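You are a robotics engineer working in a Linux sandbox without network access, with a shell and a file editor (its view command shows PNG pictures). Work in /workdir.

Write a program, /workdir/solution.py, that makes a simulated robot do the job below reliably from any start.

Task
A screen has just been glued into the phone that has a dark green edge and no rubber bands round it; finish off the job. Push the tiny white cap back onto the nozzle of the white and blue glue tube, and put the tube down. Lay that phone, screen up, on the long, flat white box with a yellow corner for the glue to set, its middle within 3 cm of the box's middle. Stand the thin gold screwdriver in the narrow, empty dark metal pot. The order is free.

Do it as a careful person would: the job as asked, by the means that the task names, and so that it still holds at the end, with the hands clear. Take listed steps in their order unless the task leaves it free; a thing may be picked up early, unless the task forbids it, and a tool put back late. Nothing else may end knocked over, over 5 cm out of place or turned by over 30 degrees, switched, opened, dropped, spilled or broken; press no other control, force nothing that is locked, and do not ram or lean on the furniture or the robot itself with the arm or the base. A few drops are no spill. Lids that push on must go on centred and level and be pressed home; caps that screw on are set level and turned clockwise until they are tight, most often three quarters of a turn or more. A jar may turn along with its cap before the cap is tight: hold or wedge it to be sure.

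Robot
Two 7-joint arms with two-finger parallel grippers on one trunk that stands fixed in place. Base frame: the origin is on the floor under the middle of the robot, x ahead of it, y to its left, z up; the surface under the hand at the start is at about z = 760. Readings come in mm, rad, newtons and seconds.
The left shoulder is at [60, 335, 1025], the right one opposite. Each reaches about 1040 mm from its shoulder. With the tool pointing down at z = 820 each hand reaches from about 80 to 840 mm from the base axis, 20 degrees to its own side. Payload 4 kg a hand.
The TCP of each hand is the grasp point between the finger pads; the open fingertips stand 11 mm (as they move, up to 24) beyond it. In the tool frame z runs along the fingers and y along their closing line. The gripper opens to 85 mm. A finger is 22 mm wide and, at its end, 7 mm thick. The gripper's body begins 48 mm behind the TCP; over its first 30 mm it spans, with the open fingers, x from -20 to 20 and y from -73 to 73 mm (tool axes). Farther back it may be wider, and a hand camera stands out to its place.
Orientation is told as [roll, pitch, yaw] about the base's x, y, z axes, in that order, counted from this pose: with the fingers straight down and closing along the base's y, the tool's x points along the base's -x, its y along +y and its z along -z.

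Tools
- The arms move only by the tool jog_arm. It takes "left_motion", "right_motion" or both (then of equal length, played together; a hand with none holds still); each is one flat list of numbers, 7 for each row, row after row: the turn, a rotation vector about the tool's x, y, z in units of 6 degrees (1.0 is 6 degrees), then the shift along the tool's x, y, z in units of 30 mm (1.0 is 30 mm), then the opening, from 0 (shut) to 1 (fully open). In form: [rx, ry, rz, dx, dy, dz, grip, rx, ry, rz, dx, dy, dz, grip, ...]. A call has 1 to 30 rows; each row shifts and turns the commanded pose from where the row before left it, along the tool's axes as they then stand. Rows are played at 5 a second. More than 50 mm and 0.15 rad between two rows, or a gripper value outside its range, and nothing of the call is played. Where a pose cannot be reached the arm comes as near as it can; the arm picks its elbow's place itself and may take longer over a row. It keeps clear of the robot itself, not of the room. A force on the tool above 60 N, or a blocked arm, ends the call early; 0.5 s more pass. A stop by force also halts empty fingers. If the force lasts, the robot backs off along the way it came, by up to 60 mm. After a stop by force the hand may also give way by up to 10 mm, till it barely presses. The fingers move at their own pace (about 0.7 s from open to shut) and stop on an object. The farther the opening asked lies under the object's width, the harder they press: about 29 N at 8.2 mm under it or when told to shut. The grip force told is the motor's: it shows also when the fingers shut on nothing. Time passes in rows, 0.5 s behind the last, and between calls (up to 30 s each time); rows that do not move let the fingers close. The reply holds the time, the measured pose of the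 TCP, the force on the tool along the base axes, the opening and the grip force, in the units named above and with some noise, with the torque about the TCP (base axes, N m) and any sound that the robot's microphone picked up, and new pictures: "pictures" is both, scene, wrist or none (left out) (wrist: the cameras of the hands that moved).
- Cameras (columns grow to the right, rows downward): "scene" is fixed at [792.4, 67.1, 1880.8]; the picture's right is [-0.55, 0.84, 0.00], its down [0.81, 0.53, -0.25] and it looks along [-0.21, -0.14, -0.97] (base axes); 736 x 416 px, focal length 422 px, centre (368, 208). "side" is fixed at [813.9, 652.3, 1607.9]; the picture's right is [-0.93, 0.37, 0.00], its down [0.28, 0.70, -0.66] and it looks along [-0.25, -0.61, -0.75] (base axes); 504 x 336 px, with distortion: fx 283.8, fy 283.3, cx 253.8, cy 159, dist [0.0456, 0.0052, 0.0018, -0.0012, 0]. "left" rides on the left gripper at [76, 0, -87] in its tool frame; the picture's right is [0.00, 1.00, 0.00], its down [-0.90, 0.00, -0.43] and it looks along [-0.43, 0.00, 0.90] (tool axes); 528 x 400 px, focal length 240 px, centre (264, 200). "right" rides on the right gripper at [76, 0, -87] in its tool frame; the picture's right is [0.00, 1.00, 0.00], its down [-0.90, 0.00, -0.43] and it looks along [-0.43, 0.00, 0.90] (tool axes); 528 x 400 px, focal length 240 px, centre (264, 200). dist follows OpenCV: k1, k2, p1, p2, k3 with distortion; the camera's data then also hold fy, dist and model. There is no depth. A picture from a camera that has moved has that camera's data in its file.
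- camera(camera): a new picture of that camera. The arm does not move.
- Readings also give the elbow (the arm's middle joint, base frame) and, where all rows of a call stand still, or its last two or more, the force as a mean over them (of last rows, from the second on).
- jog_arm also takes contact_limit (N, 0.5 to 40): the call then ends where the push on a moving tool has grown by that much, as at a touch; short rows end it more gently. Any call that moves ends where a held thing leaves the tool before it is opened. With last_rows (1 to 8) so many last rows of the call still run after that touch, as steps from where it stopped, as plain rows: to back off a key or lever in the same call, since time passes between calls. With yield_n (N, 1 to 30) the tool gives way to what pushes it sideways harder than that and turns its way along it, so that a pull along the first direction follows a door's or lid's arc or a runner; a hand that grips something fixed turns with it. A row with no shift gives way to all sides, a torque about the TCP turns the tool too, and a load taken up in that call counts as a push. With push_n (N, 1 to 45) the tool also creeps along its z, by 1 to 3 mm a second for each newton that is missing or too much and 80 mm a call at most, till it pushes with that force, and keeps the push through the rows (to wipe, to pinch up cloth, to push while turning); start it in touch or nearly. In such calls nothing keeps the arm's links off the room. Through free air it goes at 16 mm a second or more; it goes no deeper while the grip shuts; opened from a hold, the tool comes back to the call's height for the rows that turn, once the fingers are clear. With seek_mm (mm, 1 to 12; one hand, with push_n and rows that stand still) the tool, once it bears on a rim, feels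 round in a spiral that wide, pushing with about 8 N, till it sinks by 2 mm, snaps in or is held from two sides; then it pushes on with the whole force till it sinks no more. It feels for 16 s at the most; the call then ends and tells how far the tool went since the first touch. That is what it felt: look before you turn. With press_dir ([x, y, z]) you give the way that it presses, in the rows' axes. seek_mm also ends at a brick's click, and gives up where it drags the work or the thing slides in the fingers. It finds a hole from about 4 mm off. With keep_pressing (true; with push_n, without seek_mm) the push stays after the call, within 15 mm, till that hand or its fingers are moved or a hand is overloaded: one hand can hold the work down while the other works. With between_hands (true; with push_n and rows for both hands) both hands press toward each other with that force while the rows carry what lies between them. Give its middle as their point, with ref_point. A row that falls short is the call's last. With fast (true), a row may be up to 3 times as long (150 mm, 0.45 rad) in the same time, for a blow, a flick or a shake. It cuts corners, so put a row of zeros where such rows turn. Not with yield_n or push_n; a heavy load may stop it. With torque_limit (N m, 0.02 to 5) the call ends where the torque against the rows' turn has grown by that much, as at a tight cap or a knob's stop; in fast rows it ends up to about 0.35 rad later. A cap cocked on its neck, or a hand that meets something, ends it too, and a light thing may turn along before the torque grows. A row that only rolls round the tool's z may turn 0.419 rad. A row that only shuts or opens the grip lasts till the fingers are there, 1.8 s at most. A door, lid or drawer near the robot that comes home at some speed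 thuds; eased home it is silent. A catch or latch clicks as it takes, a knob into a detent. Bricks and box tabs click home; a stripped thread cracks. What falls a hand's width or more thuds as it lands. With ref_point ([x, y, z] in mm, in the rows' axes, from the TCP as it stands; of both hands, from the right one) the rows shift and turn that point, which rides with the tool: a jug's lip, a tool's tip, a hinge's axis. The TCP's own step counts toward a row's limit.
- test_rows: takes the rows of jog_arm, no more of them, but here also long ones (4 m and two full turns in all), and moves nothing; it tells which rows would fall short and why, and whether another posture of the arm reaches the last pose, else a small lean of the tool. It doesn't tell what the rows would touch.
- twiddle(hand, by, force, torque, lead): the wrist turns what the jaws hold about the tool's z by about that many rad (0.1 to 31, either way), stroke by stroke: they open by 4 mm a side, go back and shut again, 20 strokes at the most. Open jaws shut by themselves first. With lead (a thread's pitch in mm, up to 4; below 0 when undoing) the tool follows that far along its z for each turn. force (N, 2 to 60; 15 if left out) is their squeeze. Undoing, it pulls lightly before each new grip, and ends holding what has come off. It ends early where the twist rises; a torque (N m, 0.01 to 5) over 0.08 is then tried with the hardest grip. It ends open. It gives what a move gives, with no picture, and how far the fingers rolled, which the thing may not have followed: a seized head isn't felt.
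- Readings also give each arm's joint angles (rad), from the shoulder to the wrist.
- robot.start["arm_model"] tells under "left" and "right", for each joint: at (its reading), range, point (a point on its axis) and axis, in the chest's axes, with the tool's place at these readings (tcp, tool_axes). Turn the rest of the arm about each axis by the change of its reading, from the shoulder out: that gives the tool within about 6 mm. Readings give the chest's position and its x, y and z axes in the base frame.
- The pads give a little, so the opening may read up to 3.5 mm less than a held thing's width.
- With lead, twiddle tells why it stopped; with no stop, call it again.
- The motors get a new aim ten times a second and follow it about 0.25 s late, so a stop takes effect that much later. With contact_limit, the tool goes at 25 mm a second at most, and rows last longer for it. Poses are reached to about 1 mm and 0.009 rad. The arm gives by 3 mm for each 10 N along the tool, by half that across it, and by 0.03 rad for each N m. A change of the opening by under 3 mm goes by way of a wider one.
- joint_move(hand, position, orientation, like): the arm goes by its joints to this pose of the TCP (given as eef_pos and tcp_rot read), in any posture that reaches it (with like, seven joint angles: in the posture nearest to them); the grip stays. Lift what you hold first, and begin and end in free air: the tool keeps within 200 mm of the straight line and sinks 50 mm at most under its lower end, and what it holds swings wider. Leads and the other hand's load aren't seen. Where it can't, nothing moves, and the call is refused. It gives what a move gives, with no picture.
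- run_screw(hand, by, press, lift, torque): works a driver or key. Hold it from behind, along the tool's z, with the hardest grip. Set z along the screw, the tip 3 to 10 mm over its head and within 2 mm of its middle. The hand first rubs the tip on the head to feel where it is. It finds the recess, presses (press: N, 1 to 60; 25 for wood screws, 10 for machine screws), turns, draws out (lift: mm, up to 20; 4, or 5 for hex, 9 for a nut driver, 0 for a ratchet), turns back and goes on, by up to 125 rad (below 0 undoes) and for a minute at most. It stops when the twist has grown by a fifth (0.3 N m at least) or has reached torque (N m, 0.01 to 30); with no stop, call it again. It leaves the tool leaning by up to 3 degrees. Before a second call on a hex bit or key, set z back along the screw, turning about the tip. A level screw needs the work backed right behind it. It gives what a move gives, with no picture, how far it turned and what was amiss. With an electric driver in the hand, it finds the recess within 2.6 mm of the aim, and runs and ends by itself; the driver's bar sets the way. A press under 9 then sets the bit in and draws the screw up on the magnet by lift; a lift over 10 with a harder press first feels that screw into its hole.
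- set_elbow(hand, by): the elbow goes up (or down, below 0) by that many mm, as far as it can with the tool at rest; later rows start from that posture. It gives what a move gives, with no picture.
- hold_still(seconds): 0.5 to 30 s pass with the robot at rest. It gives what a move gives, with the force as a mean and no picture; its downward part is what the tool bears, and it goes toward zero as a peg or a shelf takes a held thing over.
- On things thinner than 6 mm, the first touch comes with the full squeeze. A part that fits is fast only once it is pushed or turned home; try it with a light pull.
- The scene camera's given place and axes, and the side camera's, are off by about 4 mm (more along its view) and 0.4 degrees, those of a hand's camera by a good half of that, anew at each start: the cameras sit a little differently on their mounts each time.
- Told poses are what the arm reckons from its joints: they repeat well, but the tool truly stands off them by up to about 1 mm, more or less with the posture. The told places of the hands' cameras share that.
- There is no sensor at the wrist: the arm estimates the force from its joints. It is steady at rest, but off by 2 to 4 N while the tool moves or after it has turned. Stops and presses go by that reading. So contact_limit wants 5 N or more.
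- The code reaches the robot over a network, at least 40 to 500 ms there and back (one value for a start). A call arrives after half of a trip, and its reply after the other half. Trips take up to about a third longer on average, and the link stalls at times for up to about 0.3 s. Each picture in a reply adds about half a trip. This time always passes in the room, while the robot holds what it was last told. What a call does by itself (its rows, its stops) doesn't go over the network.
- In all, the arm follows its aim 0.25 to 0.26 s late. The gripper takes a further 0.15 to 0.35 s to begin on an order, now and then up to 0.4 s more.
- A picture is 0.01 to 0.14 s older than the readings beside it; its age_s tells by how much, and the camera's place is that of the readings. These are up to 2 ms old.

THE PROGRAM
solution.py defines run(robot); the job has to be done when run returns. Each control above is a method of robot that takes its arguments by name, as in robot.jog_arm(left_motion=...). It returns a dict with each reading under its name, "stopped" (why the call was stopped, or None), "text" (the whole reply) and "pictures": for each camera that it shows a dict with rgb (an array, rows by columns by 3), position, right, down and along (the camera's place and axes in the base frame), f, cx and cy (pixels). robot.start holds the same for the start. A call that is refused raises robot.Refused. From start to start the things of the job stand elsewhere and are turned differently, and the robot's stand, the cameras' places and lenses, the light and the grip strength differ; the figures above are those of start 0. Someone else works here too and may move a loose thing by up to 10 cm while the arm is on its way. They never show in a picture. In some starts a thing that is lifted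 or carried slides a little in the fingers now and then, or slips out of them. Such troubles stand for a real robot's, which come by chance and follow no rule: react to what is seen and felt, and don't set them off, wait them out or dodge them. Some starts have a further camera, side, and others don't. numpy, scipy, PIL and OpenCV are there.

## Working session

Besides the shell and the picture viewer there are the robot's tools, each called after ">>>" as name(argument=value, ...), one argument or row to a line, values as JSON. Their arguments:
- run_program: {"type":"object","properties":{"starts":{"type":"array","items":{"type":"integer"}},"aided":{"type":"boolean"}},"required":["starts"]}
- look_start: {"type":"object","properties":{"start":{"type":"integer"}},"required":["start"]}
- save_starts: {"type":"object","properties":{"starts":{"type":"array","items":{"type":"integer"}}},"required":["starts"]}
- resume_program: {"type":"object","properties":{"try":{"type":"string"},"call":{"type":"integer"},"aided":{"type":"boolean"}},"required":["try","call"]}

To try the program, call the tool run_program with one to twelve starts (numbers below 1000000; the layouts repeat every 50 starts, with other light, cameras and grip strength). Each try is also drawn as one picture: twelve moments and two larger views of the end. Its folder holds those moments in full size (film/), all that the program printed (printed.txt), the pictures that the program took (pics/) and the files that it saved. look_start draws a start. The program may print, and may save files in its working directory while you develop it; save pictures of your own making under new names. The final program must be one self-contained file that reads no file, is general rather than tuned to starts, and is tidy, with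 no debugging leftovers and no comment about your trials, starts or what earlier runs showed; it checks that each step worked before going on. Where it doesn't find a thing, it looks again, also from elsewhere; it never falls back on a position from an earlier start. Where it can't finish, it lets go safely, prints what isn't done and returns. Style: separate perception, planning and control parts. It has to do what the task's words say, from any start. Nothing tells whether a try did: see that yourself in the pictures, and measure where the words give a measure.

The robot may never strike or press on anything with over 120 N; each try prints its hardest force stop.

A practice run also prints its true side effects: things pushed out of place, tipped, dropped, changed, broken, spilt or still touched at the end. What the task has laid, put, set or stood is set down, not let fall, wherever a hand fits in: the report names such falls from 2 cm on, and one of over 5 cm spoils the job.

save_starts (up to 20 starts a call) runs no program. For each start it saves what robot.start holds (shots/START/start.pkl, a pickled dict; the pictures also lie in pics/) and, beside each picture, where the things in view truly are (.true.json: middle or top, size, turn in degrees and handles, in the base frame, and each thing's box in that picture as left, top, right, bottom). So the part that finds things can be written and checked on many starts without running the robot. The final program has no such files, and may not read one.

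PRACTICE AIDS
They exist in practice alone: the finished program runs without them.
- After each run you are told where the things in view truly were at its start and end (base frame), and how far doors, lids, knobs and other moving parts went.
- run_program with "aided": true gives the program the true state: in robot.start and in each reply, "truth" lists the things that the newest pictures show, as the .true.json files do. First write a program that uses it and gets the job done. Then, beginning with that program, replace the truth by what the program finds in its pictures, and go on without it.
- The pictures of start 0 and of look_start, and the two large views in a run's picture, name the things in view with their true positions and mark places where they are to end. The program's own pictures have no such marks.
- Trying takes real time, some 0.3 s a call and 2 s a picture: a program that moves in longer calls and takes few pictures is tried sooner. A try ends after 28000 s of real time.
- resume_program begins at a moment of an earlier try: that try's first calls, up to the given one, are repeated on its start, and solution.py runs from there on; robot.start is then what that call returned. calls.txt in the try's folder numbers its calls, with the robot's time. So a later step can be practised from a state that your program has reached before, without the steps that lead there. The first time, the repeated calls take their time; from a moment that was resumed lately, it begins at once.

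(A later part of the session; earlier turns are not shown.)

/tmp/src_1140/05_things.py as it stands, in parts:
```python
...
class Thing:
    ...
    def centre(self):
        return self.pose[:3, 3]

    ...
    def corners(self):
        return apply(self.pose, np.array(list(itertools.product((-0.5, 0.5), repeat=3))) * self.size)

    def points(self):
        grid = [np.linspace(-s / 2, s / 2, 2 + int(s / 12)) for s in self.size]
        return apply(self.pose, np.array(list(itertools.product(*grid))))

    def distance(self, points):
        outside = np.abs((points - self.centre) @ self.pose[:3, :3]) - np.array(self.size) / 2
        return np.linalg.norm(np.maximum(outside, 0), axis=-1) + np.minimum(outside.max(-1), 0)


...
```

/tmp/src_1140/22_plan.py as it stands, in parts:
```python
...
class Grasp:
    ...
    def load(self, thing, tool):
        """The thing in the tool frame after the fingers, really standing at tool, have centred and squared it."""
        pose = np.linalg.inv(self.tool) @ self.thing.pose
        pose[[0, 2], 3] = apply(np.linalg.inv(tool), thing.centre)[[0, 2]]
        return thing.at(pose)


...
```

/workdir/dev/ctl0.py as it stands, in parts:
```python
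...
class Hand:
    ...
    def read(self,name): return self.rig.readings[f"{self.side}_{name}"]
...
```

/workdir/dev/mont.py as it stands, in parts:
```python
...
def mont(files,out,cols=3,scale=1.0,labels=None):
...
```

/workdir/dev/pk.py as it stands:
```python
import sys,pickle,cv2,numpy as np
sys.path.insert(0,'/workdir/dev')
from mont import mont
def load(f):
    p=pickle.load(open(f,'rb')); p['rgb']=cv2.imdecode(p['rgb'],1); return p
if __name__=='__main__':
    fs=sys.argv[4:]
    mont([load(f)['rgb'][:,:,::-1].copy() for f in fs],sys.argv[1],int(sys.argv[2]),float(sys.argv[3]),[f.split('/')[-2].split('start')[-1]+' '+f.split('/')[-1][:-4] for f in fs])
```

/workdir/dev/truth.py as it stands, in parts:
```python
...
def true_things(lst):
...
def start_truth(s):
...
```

>>> run_program(
  starts=[84,108,109,110,111,112,113,114,115,116,117,118],
)

```text
start 84: the program ran to its end; ended at 315 s after 149 calls; force stops 0; side effects: none; picture: runs/031_start84/film.png
truly, at the start (base frame, mm): glue tube middle [749.0, -111.0, 768.0], turned -90.0 degrees; green phone middle [697.0, 79.0, 764.0], turned -90.0 degrees; screen box middle [755.0, 274.0, 769.0], turned -36.0 degrees; pentalobe screwdriver middle [838.0, -195.0, 764.0], turned -25.0 degrees; steel pot middle [879.0, -429.0, 795.0], turned 172.0 degrees; watch display middle [720.0, -330.0, 764.0], turned -90.0 degrees
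truly, at the end (base frame, mm): glue tube middle [753.0, -110.0, 768.0], turned -92.0 degrees; green phone middle [760.0, 268.0, 782.0], turned -36.0 degrees; screen box middle [755.0, 274.0, 769.0], turned -36.0 degrees; pentalobe screwdriver middle [880.0, -428.0, 814.0], turned 174.0 degrees; steel pot middle [879.0, -429.0, 795.0], turned 172.0 degrees; watch display middle [720.0, -330.0, 764.0], turned -90.0 degrees; board brush middle [750.0, -550.0, 766.0], turned 0.0 degrees
truly, parts that move: solder sucker plunger slides from 0 (shut) to 24 (open) mm: -0 at the start, -0 to -0 on the way, -0 at the end; booster volt dial turns from 0 (shut) to 270 (open) degrees: 0 at the start, 0 to 0 on the way, 0 at the end
Trying again: the box is not where it was.
The job is done.

start 108: the program ran to its end; ended at 443 s after 165 calls; force stops 0; side effects: none; picture: runs/031_start108/film.png
truly, at the start (base frame, mm): glue tube middle [650.0, -61.0, 768.0], turned -90.0 degrees; green phone middle [754.0, 295.0, 764.0], turned -90.0 degrees; screen box middle [593.0, 412.0, 769.0], turned -80.0 degrees; pentalobe screwdriver middle [558.0, 97.0, 764.0], turned -74.0 degrees; steel pot middle [749.0, -45.0, 795.0], turned 81.0 degrees
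truly, at the end (base frame, mm): glue tube middle [649.0, -62.0, 768.0], turned -92.0 degrees; green phone middle [594.0, 411.0, 782.0], turned -80.0 degrees; screen box middle [593.0, 412.0, 769.0], turned -80.0 degrees; pentalobe screwdriver middle [755.0, -45.0, 813.0], turned 7.0 degrees; steel pot middle [749.0, -45.0, 795.0], turned 81.0 degrees; board brush middle [650.0, -500.0, 766.0], turned 0.0 degrees; watch display middle [620.0, -280.0, 764.0], turned -90.0 degrees; connector board middle [703.0, -610.0, 766.0], turned -6.0 degrees; camera parts box middle [700.0, -625.0, 772.0], turned -10.0 degrees; camera module middle [697.0, -641.0, 767.0], turned -14.0 degrees
truly, parts that move: solder sucker plunger slides from 0 (shut) to 24 (open) mm: -0 at the start, -0 to -0 on the way, -0 at the end; booster volt dial turns from 0 (shut) to 270 (open) degrees: 0 at the start, 0 to 0 on the way, 0 at the end; pull-out tray slides from 0 (shut) to 800 (open) mm: 0 at the start, 0 to 0 on the way, 0 at the end
Trying again: the phone is not where it was.
The job is done.

start 109: the program ran to its end; ended at 271 s after 119 calls; force stops 0; side effects: none; picture: runs/031_start109/film.png
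truly, at the start (base frame, mm): glue tube middle [699.0, -111.0, 768.0], turned -90.0 degrees; green phone middle [637.0, 155.0, 764.0], turned -90.0 degrees; screen box middle [821.0, 429.0, 769.0], turned -64.0 degrees; pentalobe screwdriver middle [798.0, -167.0, 764.0], turned 72.0 degrees; steel pot middle [697.0, -422.0, 795.0], turned 25.0 degrees; glue cap middle [680.0, -200.0, 769.0], turned -90.0 degrees; watch display middle [670.0, -330.0, 764.0], turned -90.0 degrees
truly, at the end (base frame, mm): glue tube middle [700.0, -110.0, 768.0], turned -92.0 degrees; green phone middle [822.0, 430.0, 782.0], turned -51.0 degrees; screen box middle [821.0, 429.0, 769.0], turned -64.0 degrees; pentalobe screwdriver middle [698.0, -424.0, 814.0], turned 121.0 degrees; steel pot middle [697.0, -422.0, 795.0], turned 25.0 degrees; watch display middle [670.0, -330.0, 764.0], turned -90.0 degrees; board brush middle [700.0, -550.0, 766.0], turned 0.0 degrees
truly, parts that move: solder sucker plunger slides from 0 (shut) to 24 (open) mm: -0 at the start, -0 to -0 on the way, -0 at the end; booster volt dial turns from 0 (shut) to 270 (open) degrees: 0 at the start, 0 to 0 on the way, 0 at the end
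The job is done.

start 110: the program ran to its end; ended at 293 s after 126 calls; force stops 0; side effects: none; picture: runs/031_start110/film.png
truly, at the start (base frame, mm): glue tube middle [650.0, -161.0, 768.0], turned -90.0 degrees; green phone middle [777.0, 117.0, 764.0], turned -90.0 degrees; screen box middle [708.0, 303.0, 769.0], turned 5.0 degrees; pentalobe screwdriver middle [558.0, 81.0, 764.0], turned -173.0 degrees; steel pot middle [539.0, -342.0, 795.0], turned 60.0 degrees; glue cap middle [630.0, -250.0, 769.0], turned -90.0 degrees
truly, at the end (base frame, mm): glue tube middle [649.0, -161.0, 768.0], turned -91.0 degrees; green phone middle [712.0, 304.0, 782.0], turned -176.0 degrees; screen box middle [708.0, 303.0, 769.0], turned 4.0 degrees; pentalobe screwdriver middle [542.0, -346.0, 813.0], turned -64.0 degrees; steel pot middle [539.0, -342.0, 795.0], turned 60.0 degrees; watch display middle [620.0, -380.0, 764.0], turned -90.0 degrees; board brush middle [650.0, -599.0, 766.0], turned 0.0 degrees; glue cap middle [589.0, -161.0, 774.0], turned -94.0 degrees; battery booster middle [660.0, 765.0, 807.0], turned -90.0 degrees
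truly, parts that move: booster volt dial turns from 0 (shut) to 270 (open) degrees: 0 at the start, 0 to 0 on the way, 0 at the end; solder sucker plunger slides from 0 (shut) to 24 (open) mm: -0 at the start, -0 to -0 on the way, -0 at the end
Trying again: the phone is not where it was.
The job is done.

start 111: the program ran to its end; ended at 285 s after 124 calls; force stops 0; side effects: none; picture: runs/031_start111/film.png
truly, at the start (base frame, mm): glue tube middle [700.0, -111.0, 768.0], turned -90.0 degrees; green phone middle [698.0, 75.0, 764.0], turned -90.0 degrees; screen box middle [725.0, 333.0, 769.0], turned 97.0 degrees; pentalobe screwdriver middle [821.0, 106.0, 764.0], turned 68.0 degrees; steel pot middle [671.0, -430.0, 795.0], turned -34.0 degrees; glue cap middle [680.0, -200.0, 769.0], turned -90.0 degrees; watch display middle [670.0, -330.0, 764.0], turned -90.0 degrees
truly, at the end (base frame, mm): glue tube middle [699.0, -112.0, 768.0], turned -91.0 degrees; green phone middle [726.0, 333.0, 782.0], turned -83.0 degrees; screen box middle [725.0, 333.0, 769.0], turned 97.0 degrees; pentalobe screwdriver middle [677.0, -432.0, 814.0], turned -35.0 degrees; steel pot middle [671.0, -430.0, 795.0], turned -34.0 degrees; watch display middle [670.0, -330.0, 764.0], turned -90.0 degrees; board brush middle [700.0, -549.0, 766.0], turned 0.0 degrees
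truly, parts that move: solder sucker plunger slides from 0 (shut) to 24 (open) mm: -0 at the start, -0 to -0 on the way, -0 at the end; booster volt dial turns from 0 (shut) to 270 (open) degrees: 0 at the start, 0 to 0 on the way, 0 at the end
The job is done.

start 112: the program ran to its end; ended at 271 s after 118 calls; force stops 0; side effects: none; picture: runs/031_start112/film.png
truly, at the start (base frame, mm): glue tube middle [649.0, -161.0, 768.0], turned -90.0 degrees; green phone middle [692.0, -37.0, 764.0], turned -90.0 degrees; screen box middle [709.0, 283.0, 769.0], turned 117.0 degrees; pentalobe screwdriver middle [601.0, 124.0, 764.0], turned 17.0 degrees; steel pot middle [722.0, -516.0, 795.0], turned 63.0 degrees
truly, at the end (base frame, mm): glue tube middle [633.0, -180.0, 768.0], turned -92.0 degrees; green phone middle [708.0, 284.0, 782.0], turned -62.0 degrees; screen box middle [709.0, 283.0, 769.0], turned 117.0 degrees; pentalobe screwdriver middle [726.0, -518.0, 813.0], turned -41.0 degrees; steel pot middle [722.0, -516.0, 795.0], turned 63.0 degrees; watch display middle [620.0, -380.0, 764.0], turned -90.0 degrees; glue cap middle [573.0, -179.0, 774.0], turned -97.0 degrees; board brush middle [650.0, -600.0, 766.0], turned 0.0 degrees; booster volt dial middle [565.0, 739.0, 778.0], turned to 0.0 degrees (shut 0.0, open 270.0); battery booster middle [660.0, 765.0, 807.0], turned -90.0 degrees; connector board middle [703.0, -710.0, 766.0], turned -6.0 degrees
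truly, parts that move: booster volt dial turns from 0 (shut) to 270 (open) degrees: 0 at the start, 0 to 0 on the way, 0 at the end; solder sucker plunger slides from 0 (shut) to 24 (open) mm: -0 at the start, -0 to -0 on the way, -0 at the end
The job is done.

start 113: the program ran to its end; ended at 354 s after 166 calls; force stops 0; side effects: none; picture: runs/031_start113/film.png
truly, at the start (base frame, mm): glue tube middle [699.0, -111.0, 768.0], turned -90.0 degrees; green phone middle [617.0, 63.0, 764.0], turned -90.0 degrees; screen box middle [831.0, 408.0, 769.0], turned -147.0 degrees; pentalobe screwdriver middle [725.0, 37.0, 764.0], turned -60.0 degrees; steel pot middle [609.0, -282.0, 795.0], turned 65.0 degrees
truly, at the end (base frame, mm): glue tube middle [701.0, -109.0, 768.0], turned -93.0 degrees; green phone middle [834.0, 407.0, 782.0], turned 33.0 degrees; screen box middle [831.0, 408.0, 769.0], turned -147.0 degrees; pentalobe screwdriver middle [607.0, -279.0, 814.0], turned 160.0 degrees; steel pot middle [609.0, -282.0, 795.0], turned 65.0 degrees; watch display middle [670.0, -330.0, 764.0], turned -90.0 degrees; board brush middle [700.0, -550.0, 766.0], turned 0.0 degrees
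truly, parts that move: solder sucker plunger slides from 0 (shut) to 24 (open) mm: -0 at the start, -0 to -0 on the way, -0 at the end; booster volt dial turns from 0 (shut) to 270 (open) degrees: 0 at the start, 0 to 0 on the way, 0 at the end; pull-out tray slides from 0 (shut) to 800 (open) mm: 0 at the start, 0 to 0 on the way, 0 at the end
Trying again: the phone is not in the fingers.
Trying again: the phone is not where it was.
The job is done.

start 114: the program ran to its end; ended at 352 s after 163 calls; force stops 0; side effects: none; picture: runs/031_start114/film.png
truly, at the start (base frame, mm): glue tube middle [699.0, -161.0, 768.0], turned -90.0 degrees; green phone middle [793.0, -41.0, 764.0], turned -90.0 degrees; screen box middle [698.0, 420.0, 769.0], turned -138.0 degrees; pentalobe screwdriver middle [609.0, 90.0, 764.0], turned 71.0 degrees; steel pot middle [629.0, -318.0, 795.0], turned 12.0 degrees
truly, at the end (base frame, mm): glue tube middle [701.0, -158.0, 768.0], turned -92.0 degrees; green phone middle [697.0, 419.0, 782.0], turned 42.0 degrees; screen box middle [698.0, 420.0, 769.0], turned -138.0 degrees; pentalobe screwdriver middle [631.0, -317.0, 814.0], turned 172.0 degrees; steel pot middle [629.0, -318.0, 795.0], turned 12.0 degrees; watch display middle [670.0, -380.0, 764.0], turned -90.0 degrees; board brush middle [700.0, -600.0, 766.0], turned 0.0 degrees; glue cap middle [641.0, -155.0, 774.0], turned -94.0 degrees; booster volt dial middle [615.0, 739.0, 778.0], turned to 0.0 degrees (shut 0.0, open 270.0)
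truly, parts that move: booster volt dial turns from 0 (shut) to 270 (open) degrees: 0 at the start, 0 to 0 on the way, 0 at the end; solder sucker plunger slides from 0 (shut) to 24 (open) mm: -0 at the start, -0 to -0 on the way, -0 at the end
Trying again: the right hand has no clear way.
The job is done.

start 115: the program ran to its end; ended at 442 s after 176 calls; force stops 0; side effects: none; picture: runs/031_start115/film.png
truly, at the start (base frame, mm): glue tube middle [749.0, -111.0, 768.0], turned -90.0 degrees; green phone middle [867.0, -74.0, 764.0], turned -90.0 degrees; screen box middle [775.0, 143.0, 769.0], turned -94.0 degrees; pentalobe screwdriver middle [674.0, -9.0, 764.0], turned -144.0 degrees; steel pot middle [832.0, -349.0, 795.0], turned 23.0 degrees; watch display middle [720.0, -330.0, 764.0], turned -90.0 degrees; glue cap middle [730.0, -200.0, 769.0], turned -90.0 degrees
truly, at the end (base frame, mm): glue tube middle [750.0, -109.0, 768.0], turned -91.0 degrees; green phone middle [777.0, 145.0, 782.0], turned -82.0 degrees; screen box middle [775.0, 143.0, 769.0], turned -94.0 degrees; pentalobe screwdriver middle [833.0, -344.0, 814.0], turned -135.0 degrees; steel pot middle [832.0, -349.0, 795.0], turned 23.0 degrees; watch display middle [720.0, -330.0, 764.0], turned -90.0 degrees; board brush middle [750.0, -550.0, 766.0], turned 0.0 degrees
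truly, parts that move: solder sucker plunger slides from 0 (shut) to 24 (open) mm: -0 at the start, -0 to -0 on the way, -0 at the end; booster volt dial turns from 0 (shut) to 270 (open) degrees: 0 at the start, 0 to 0 on the way, 0 at the end
The job is done.

start 116: the program ran to its end; ended at 306 s after 141 calls; force stops 0; side effects: none; picture: runs/031_start116/film.png
truly, at the start (base frame, mm): glue tube middle [750.0, -61.0, 768.0], turned -90.0 degrees; green phone middle [684.0, 201.0, 764.0], turned -90.0 degrees; screen box middle [805.0, 342.0, 769.0], turned -94.0 degrees; pentalobe screwdriver middle [757.0, -148.0, 764.0], turned -87.0 degrees; steel pot middle [867.0, -290.0, 795.0], turned 19.0 degrees; watch display middle [720.0, -280.0, 764.0], turned -90.0 degrees; glue cap middle [730.0, -150.0, 769.0], turned -90.0 degrees
truly, at the end (base frame, mm): glue tube middle [732.0, -45.0, 768.0], turned -92.0 degrees; green phone middle [806.0, 341.0, 782.0], turned -112.0 degrees; screen box middle [805.0, 342.0, 769.0], turned -94.0 degrees; pentalobe screwdriver middle [862.0, -288.0, 813.0], turned 149.0 degrees; steel pot middle [867.0, -290.0, 795.0], turned 19.0 degrees; watch display middle [720.0, -280.0, 764.0], turned -90.0 degrees; board brush middle [750.0, -500.0, 766.0], turned 0.0 degrees
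truly, parts that move: solder sucker plunger slides from 0 (shut) to 24 (open) mm: -0 at the start, -0 to -0 on the way, -0 at the end
Trying again: the phone is not in the fingers.
The job is done.

start 117: the program ran to its end; ended at 278 s after 108 calls; force stops 0; side effects: none; picture: runs/031_start117/film.png
truly, at the start (base frame, mm): glue tube middle [699.0, -111.0, 768.0], turned -90.0 degrees; green phone middle [769.0, 74.0, 764.0], turned -90.0 degrees; screen box middle [656.0, 321.0, 769.0], turned 43.0 degrees; pentalobe screwdriver middle [645.0, 40.0, 764.0], turned -174.0 degrees; steel pot middle [730.0, -223.0, 795.0], turned 67.0 degrees
truly, at the end (base frame, mm): glue tube middle [698.0, -109.0, 768.0], turned -91.0 degrees; green phone middle [656.0, 320.0, 782.0], turned 43.0 degrees; screen box middle [656.0, 321.0, 769.0], turned 43.0 degrees; pentalobe screwdriver middle [727.0, -217.0, 814.0], turned 105.0 degrees; steel pot middle [730.0, -223.0, 795.0], turned 67.0 degrees; watch display middle [670.0, -330.0, 764.0], turned -90.0 degrees; board brush middle [700.0, -550.0, 766.0], turned 0.0 degrees; glue cap middle [638.0, -108.0, 774.0], turned -94.0 degrees
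truly, parts that move: booster volt dial turns from 0 (shut) to 270 (open) degrees: 0 at the start, 0 to 0 on the way, 0 at the end; solder sucker plunger slides from 0 (shut) to 24 (open) mm: -0 at the start, -0 to -0 on the way, -0 at the end
The job is done.

start 118: the program ran to its end; ended at 324 s after 140 calls; force stops 0; side effects: none; picture: runs/031_start118/film.png
truly, at the start (base frame, mm): glue tube middle [700.0, -111.0, 768.0], turned -90.0 degrees; green phone middle [723.0, 234.0, 764.0], turned -90.0 degrees; screen box middle [692.0, 419.0, 769.0], turned -166.0 degrees; pentalobe screwdriver middle [620.0, 136.0, 764.0], turned 67.0 degrees; steel pot middle [837.0, -86.0, 795.0], turned -85.0 degrees; glue cap middle [680.0, -200.0, 769.0], turned -90.0 degrees; watch display middle [670.0, -330.0, 764.0], turned -90.0 degrees
truly, at the end (base frame, mm): glue tube middle [701.0, -101.0, 768.0], turned -96.0 degrees; green phone middle [691.0, 417.0, 782.0], turned -167.0 degrees; screen box middle [692.0, 419.0, 769.0], turned -166.0 degrees; pentalobe screwdriver middle [833.0, -91.0, 814.0], turned 110.0 degrees; steel pot middle [837.0, -86.0, 795.0], turned -85.0 degrees; watch display middle [670.0, -330.0, 764.0], turned -90.0 degrees; board brush middle [700.0, -549.0, 766.0], turned 0.0 degrees
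truly, parts that move: solder sucker plunger slides from 0 (shut) to 24 (open) mm: -0 at the start, -0 to -0 on the way, -0 at the end; booster volt dial turns from 0 (shut) to 270 (open) degrees: 0 at the start, 0 to 0 on the way, 0 at the end
Trying again: the tube is not in the fingers.
Trying again: the phone is not in the fingers.
The job is done.
```

```bash
cd /workdir; cp solution.py dev/solution_031.py; ls runs/031_start84; ls runs/031_start84/pics | tail -8; cat runs/031_start84/pics/$(ls runs/031_start84/pics | grep json | tail -1); cat dev/mont.py
```

```text
calls.txt
film
film.png
pics
printed.txt
solution.py
170_left.json
170_left.png
174_right.json
174_right.png
176_right.json
176_right.png
178_right.json
178_right.png
{"position": [665.3, -345.3, 1114.1], "right": [-0.0018, -1.0, -0.0009], "down": [-1.0, 0.0018, 0.0013], "along": [-0.0013, 0.0009, -1.0], "f": 239.9, "cx": 264.0, "cy": 200.0, "age_s": 0.032}import sys,cv2,numpy as np
def mont(files,out,cols=3,scale=1.0,labels=None):
    ims=[cv2.imread(f) if isinstance(f,str) else f for f in files]
    ims=[cv2.resize(i,None,fx=scale,fy=scale,interpolation=cv2.INTER_CUBIC if scale>1 else cv2.INTER_AREA) for i in ims]
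    h=max(i.shape[0] for i in ims);w=max(i.shape[1] for i in ims)
    rows=(len(ims)+cols-1)//cols
    M=np.zeros((rows*h,cols*w,3),np.uint8)
    for k,i in enumerate(ims):
        r,c=divmod(k,cols);M[r*h:r*h+i.shape[0],c*w:c*w+i.shape[1]]=i
        if labels: cv2.putText(M,str(labels[k]),(c*w+4,r*h+16),0,0.55,(0,255,255),1,cv2.LINE_AA)
    cv2.imwrite(out,M)
if __name__=='__main__':
    mont(sys.argv[4:],sys.argv[1],int(sys.argv[2]),float(sys.argv[3]),[f.split('/')[-1][:-4] if 'shots' not in f else f.split('/')[1] for f in sys.argv[4:]])
```

```bash
cd /workdir; cat > dev/endcheck.py <<'E'
"""endcheck.py RUNGLOB: top-down strips of the bench from each try's last survey pictures"""
import sys,glob,json,cv2,numpy as np
sys.path.insert(0,'/workdir/dev')
from mont import mont
ims=[];N=[]
for r in sorted(glob.glob('/workdir/runs/'+sys.argv[1]),key=lambda r:int(r.split('start')[-1])):
    js=sorted(glob.glob(r+'/pics/*.json'),key=lambda f:int(f.split('/')[-1].split('_')[0]))[-6:]
    cams=[(json.load(open(j)),cv2.imread(j[:-4]+'png')) for j in js]
    x0=np.mean([c['position'][0] for c,_ in cams])-40
    xs,ys=np.meshgrid(np.arange(x0+290,x0-15,-1.),np.arange(590,-570,-1.),indexing='ij')
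    P=np.dstack([xs,ys,np.full(xs.shape,772.)]); out=np.zeros((*xs.shape,3),np.uint8); best=np.full(xs.shape,1e9)
    for c,im in cams:
        d=P-c['position']; z=d@c['along']; u=d@c['right']/z*c['f']+c['cx']-.5; v=d@c['down']/z*c['f']+c['cy']-.5
        cost=np.abs(ys-c['position'][1])+1e4*((v>225)|(v<0)|(u<0)|(u>527))
        w=cv2.remap(im,np.float32(u),np.float32(v),cv2.INTER_CUBIC); m=cost<best; out[m]=w[m]; best=np.minimum(best,cost)
    ims.append(out); N.append(r.split('/')[-1])
mont(ims,'/tmp/a.png',2,float(sys.argv[2]) if len(sys.argv)>2 else 0.75,N)
E
python3 dev/endcheck.py '031*'
```

```text
(no output)
```

View /tmp/a.png

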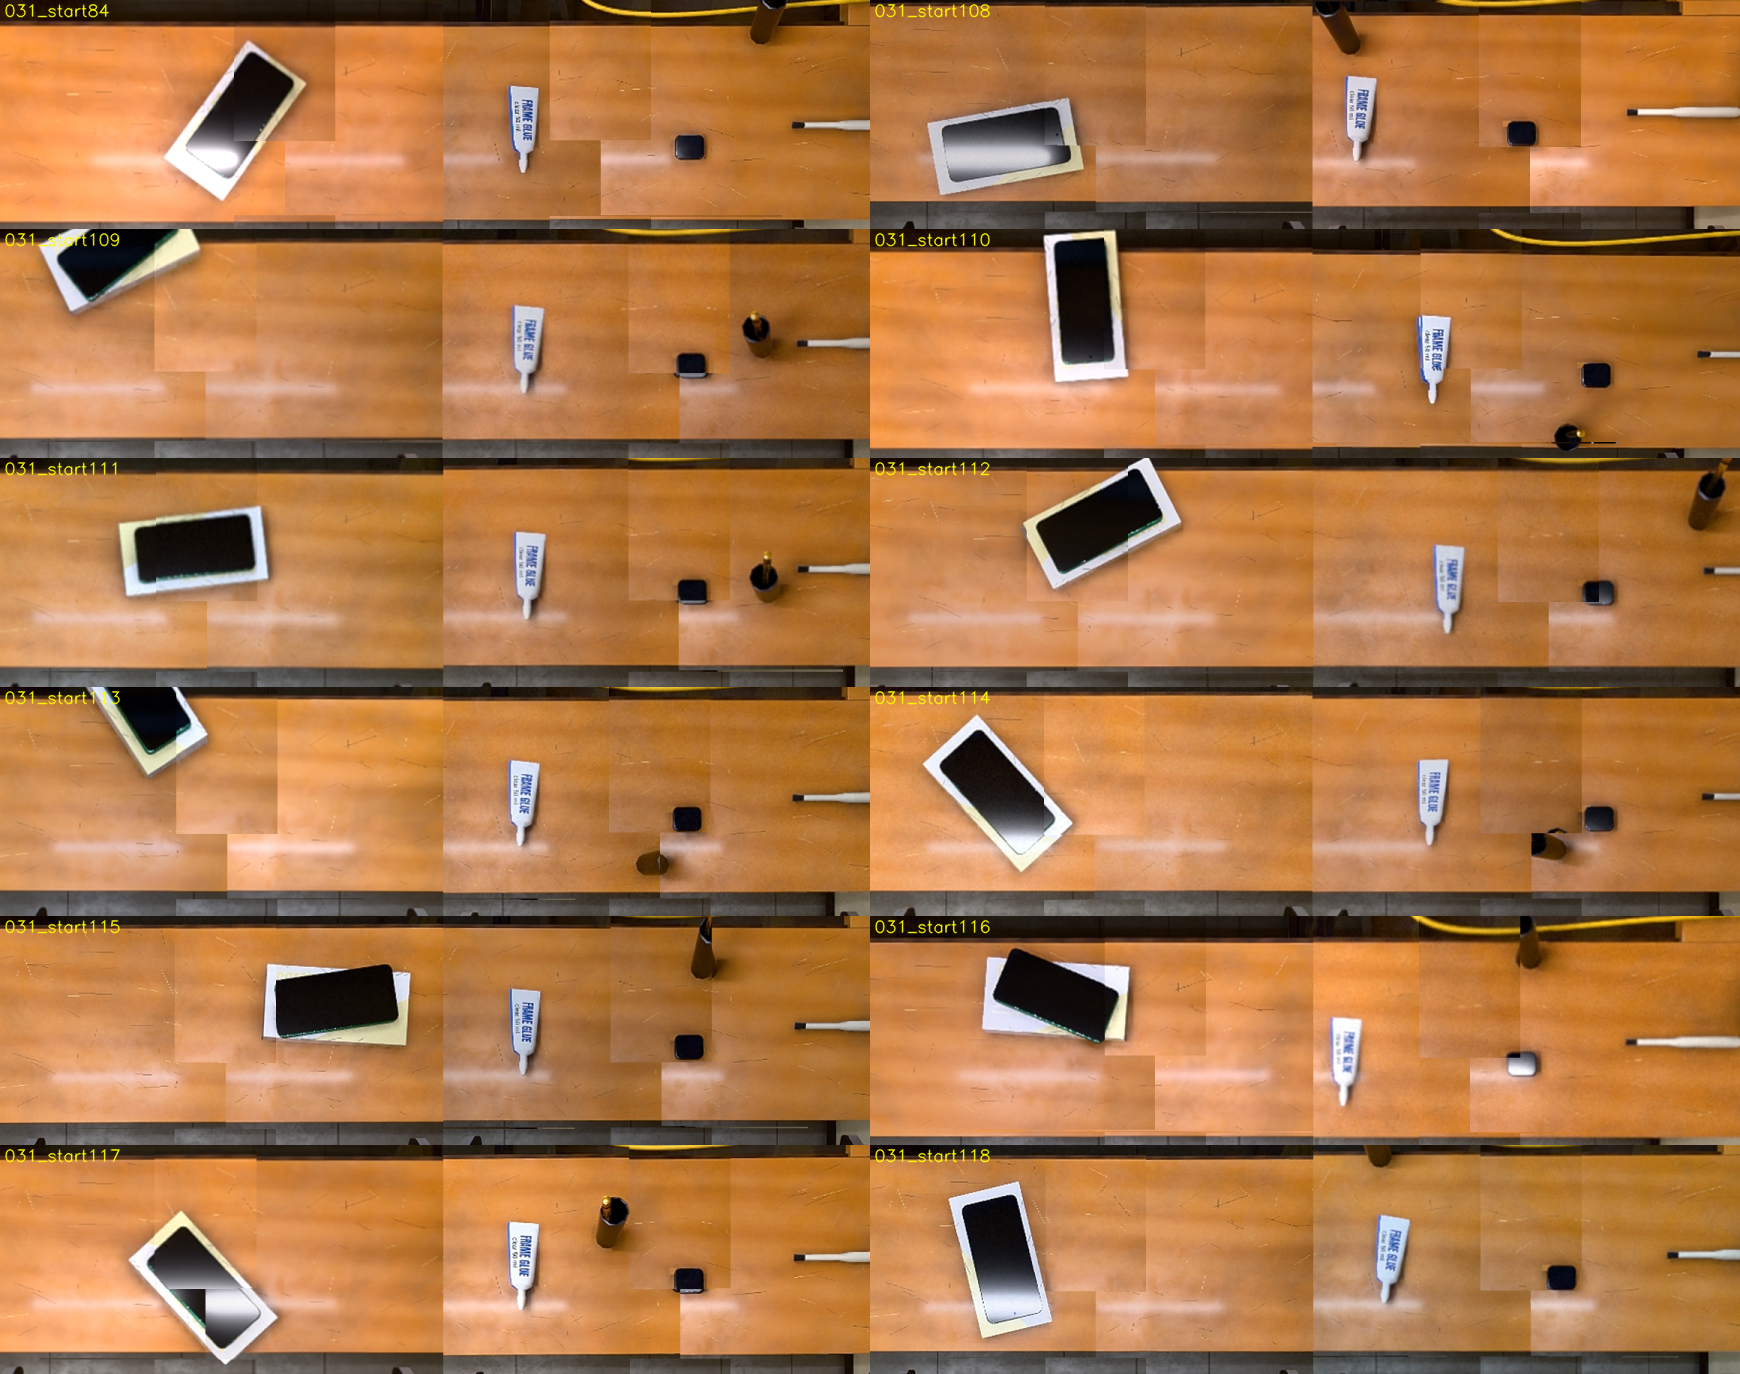

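```bash
cd /workdir; cat dev/truth.py; sed -n 48,63p dev/mock.py | cut -c1-220; cat > /tmp/t14.py <<'E'
exec(open('dev/pe.py').read())
rows=[]
for s in range(35):
    lst,o=start_truth(s); th,_=true_things(lst)
    if not all(k in th for k in('tube','phone','box','driver','pot')): print(s,'missing',list(th)); continue
    e=th['tube'].centre[0]-131; dy=th['tube'].centre[1]+111
    gap=lambda a,b: th[a].distance(th[b].points()).min()
    rows.append([e,dy]+[v for n in('phone','box','driver','pot') for v in (th[n].centre[0]-e,th[n].centre[1]-dy)]+[gap('phone','box'),gap('phone','driver'),gap('tube','phone'),gap('tube','driver'),gap('pot','driver'),gap('pot','tube'),gap('pot','phone'),gap('box','driver'),th['box'].corners()[:,0].min()-e,th['box'].corners()[:,0].max()-e,th['driver'].corners()[:,0].min()-e,th['driver'].corners()[:,0].max()-e]+[gap('pot','cap') if 'cap' in th else 99,gap('driver','cap') if 'cap' in th else 99])
r=np.array(rows); names='e dy phx phy bx by dx dy px py ph-b ph-d t-ph t-d p-d p-t p-ph b-d bmin bmax dmin dmax p-c d-c'.split()
for n,c in zip(names,r.T): print(n,np.sort(c)[[0,1,2,len(c)//2,-3,-2,-1]].round())
E
python3 /tmp/t14.py
```

```text
import json,glob,pickle
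NAMES={'glue tube':'tube','glue cap':'cap','pentalobe screwdriver':'driver','green phone':'phone','screen box':'box','steel pot':'pot'}
def true_things(lst):
    out={};clutter=[]
    for t in lst:
        n=NAMES.get(t['name']); c=np.array(t['centre']); y=np.radians(t.get('yaw',0))
        if n=='tube': th=Thing.lying(n,c,y-np.pi/2); th.pose[2,3]=c[2]
        elif n=='cap':
            th=Thing.standing(n,c) if t['tilt']<45 else Thing.lying(n,c,y+np.pi/2); th.pose[2,3]=c[2]
        elif n=='driver':
            th=Thing.lying(n,c,y+np.pi); th.pose[2,3]=c[2]
        elif n: th=Thing.lying(n,c,y); th.pose[2,3]=c[2]
        else:
            if t['name']=='watch display': clutter.append(Thing('clutter',frame([*c[:2],772]),(40,46,24)))
            continue
        out[n]=th
    return out,clutter
def start_truth(s):
    th={}
    for f in glob.glob(f'/workdir/shots/{s}/pics/*.true.json'):
        for t in json.load(open(f))['things']: th[t['name']]=t
    c=np.array(th['glue tube']['centre']); o=np.round((c-[650,-61,768])/50)*50
    th.setdefault('glue cap',dict(name='glue cap',centre=list(o+[630,-150,769]),yaw=-90,tilt=0))
    th.setdefault('watch display',dict(name='watch display',centre=list(o+[620,-280,764]),yaw=-90,tilt=0))
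    return list(th.values()),o
                    elif np.linalg.norm(w.centre-cap_seat(self.th['tube'].pose)[:3,3])<4.2: self.capped=True; return self.reply('force','snap')
            if not h and self.gap[s]==0:
                tip=apply(self.pose[s],[-11,0,24]); way=(self.pose[s]-old)[:3,3]
                for n,t in self.th.items():
                    if n in GRIPS and tip[2]<766 and abs(way[2])<0.1 and way[0]<0 and t.distance(tip[None])[0]<2: self.th[n]=slide(t,tip,way)[-1]
            g=r[6]*85
            if h and g>0: self.reply(); self.held[s]=None
            if not h and g==0 and self.gap[s]>0:
                for n,t in self.th.items():
                    if n in GRIPS and t.distance(apply(self.pose[s],[[0,0,finger_reach(GRIPS[n].width)-3],[-9,0,finger_reach(GRIPS[n].width)-2]])).min()<3: self.held[s]=t.at(np.linalg.inv(self.pose[s])@t.pose)
            self.gap[s]=GRIPS[self.held[s].name].width if self.held[s] else g
        return self.reply()
if __name__=='__main__':
    os.makedirs('/tmp/mock',exist_ok=True); os.chdir('/tmp/mock'); import time
    for s in sys.argv[1].split(','):
        t0=time.time(); m=Mock(int(s),sys.argv[2].split(',') if len(sys.argv)>2 else (),int(s)); S.TRUTH.clear(); print('==',s,end=' '); S.run(m); print('   ',m.n,'calls',round(time.time()-t0),'s')
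e [518. 518. 518. 568. 619. 619. 619.]
dy [-50. -50. -50.   0.  50.  50.  50.]
phx [ 49.  58.  65. 201. 260. 265. 269.]
phy [-74. -45. -12.  75. 188. 234. 245.]
bx [ 73.  74.  77. 169. 260. 260. 263.]
by [134. 143. 237. 333. 446. 456. 470.]
dx [ 11.  14.  31.  98. 247. 248. 253.]
dy [-213. -202. -198.   24.  148.  174.  176.]
px [ 21.  22.  25. 188. 260. 261. 269.]
py [-487. -478. -468. -282.  -95.  -86.  -76.]
ph-b [ 20.  30.  32. 112. 286. 299. 307.]
ph-d [ 31.  32.  37.  90. 222. 237. 244.]
t-ph [ 19.  19.  19.  86. 199. 245. 256.]
t-d [ 15.  16.  18.  75. 216. 220. 249.]
p-d [ 72.  78. 117. 247. 500. 580. 621.]
p-t [ 22.  29.  29. 140. 317. 324. 342.]
p-ph [ 50.  77.  81. 246. 451. 478. 480.]
b-d [ 29.  71. 105. 212. 407. 441. 538.]
bmin [-28. -14.  -8.  72. 169. 197. 201.]
bmax [137. 137. 166. 252. 366. 366. 369.]
dmin [-12. -10.  -1.  75. 214. 224. 231.]
dmax [ 19.  29.  43. 127. 288. 297. 298.]
p-c [ 32.  36.  50. 137. 252. 260. 287.]
d-c [ 17.  37.  44. 177. 320. 327. 357.]
```

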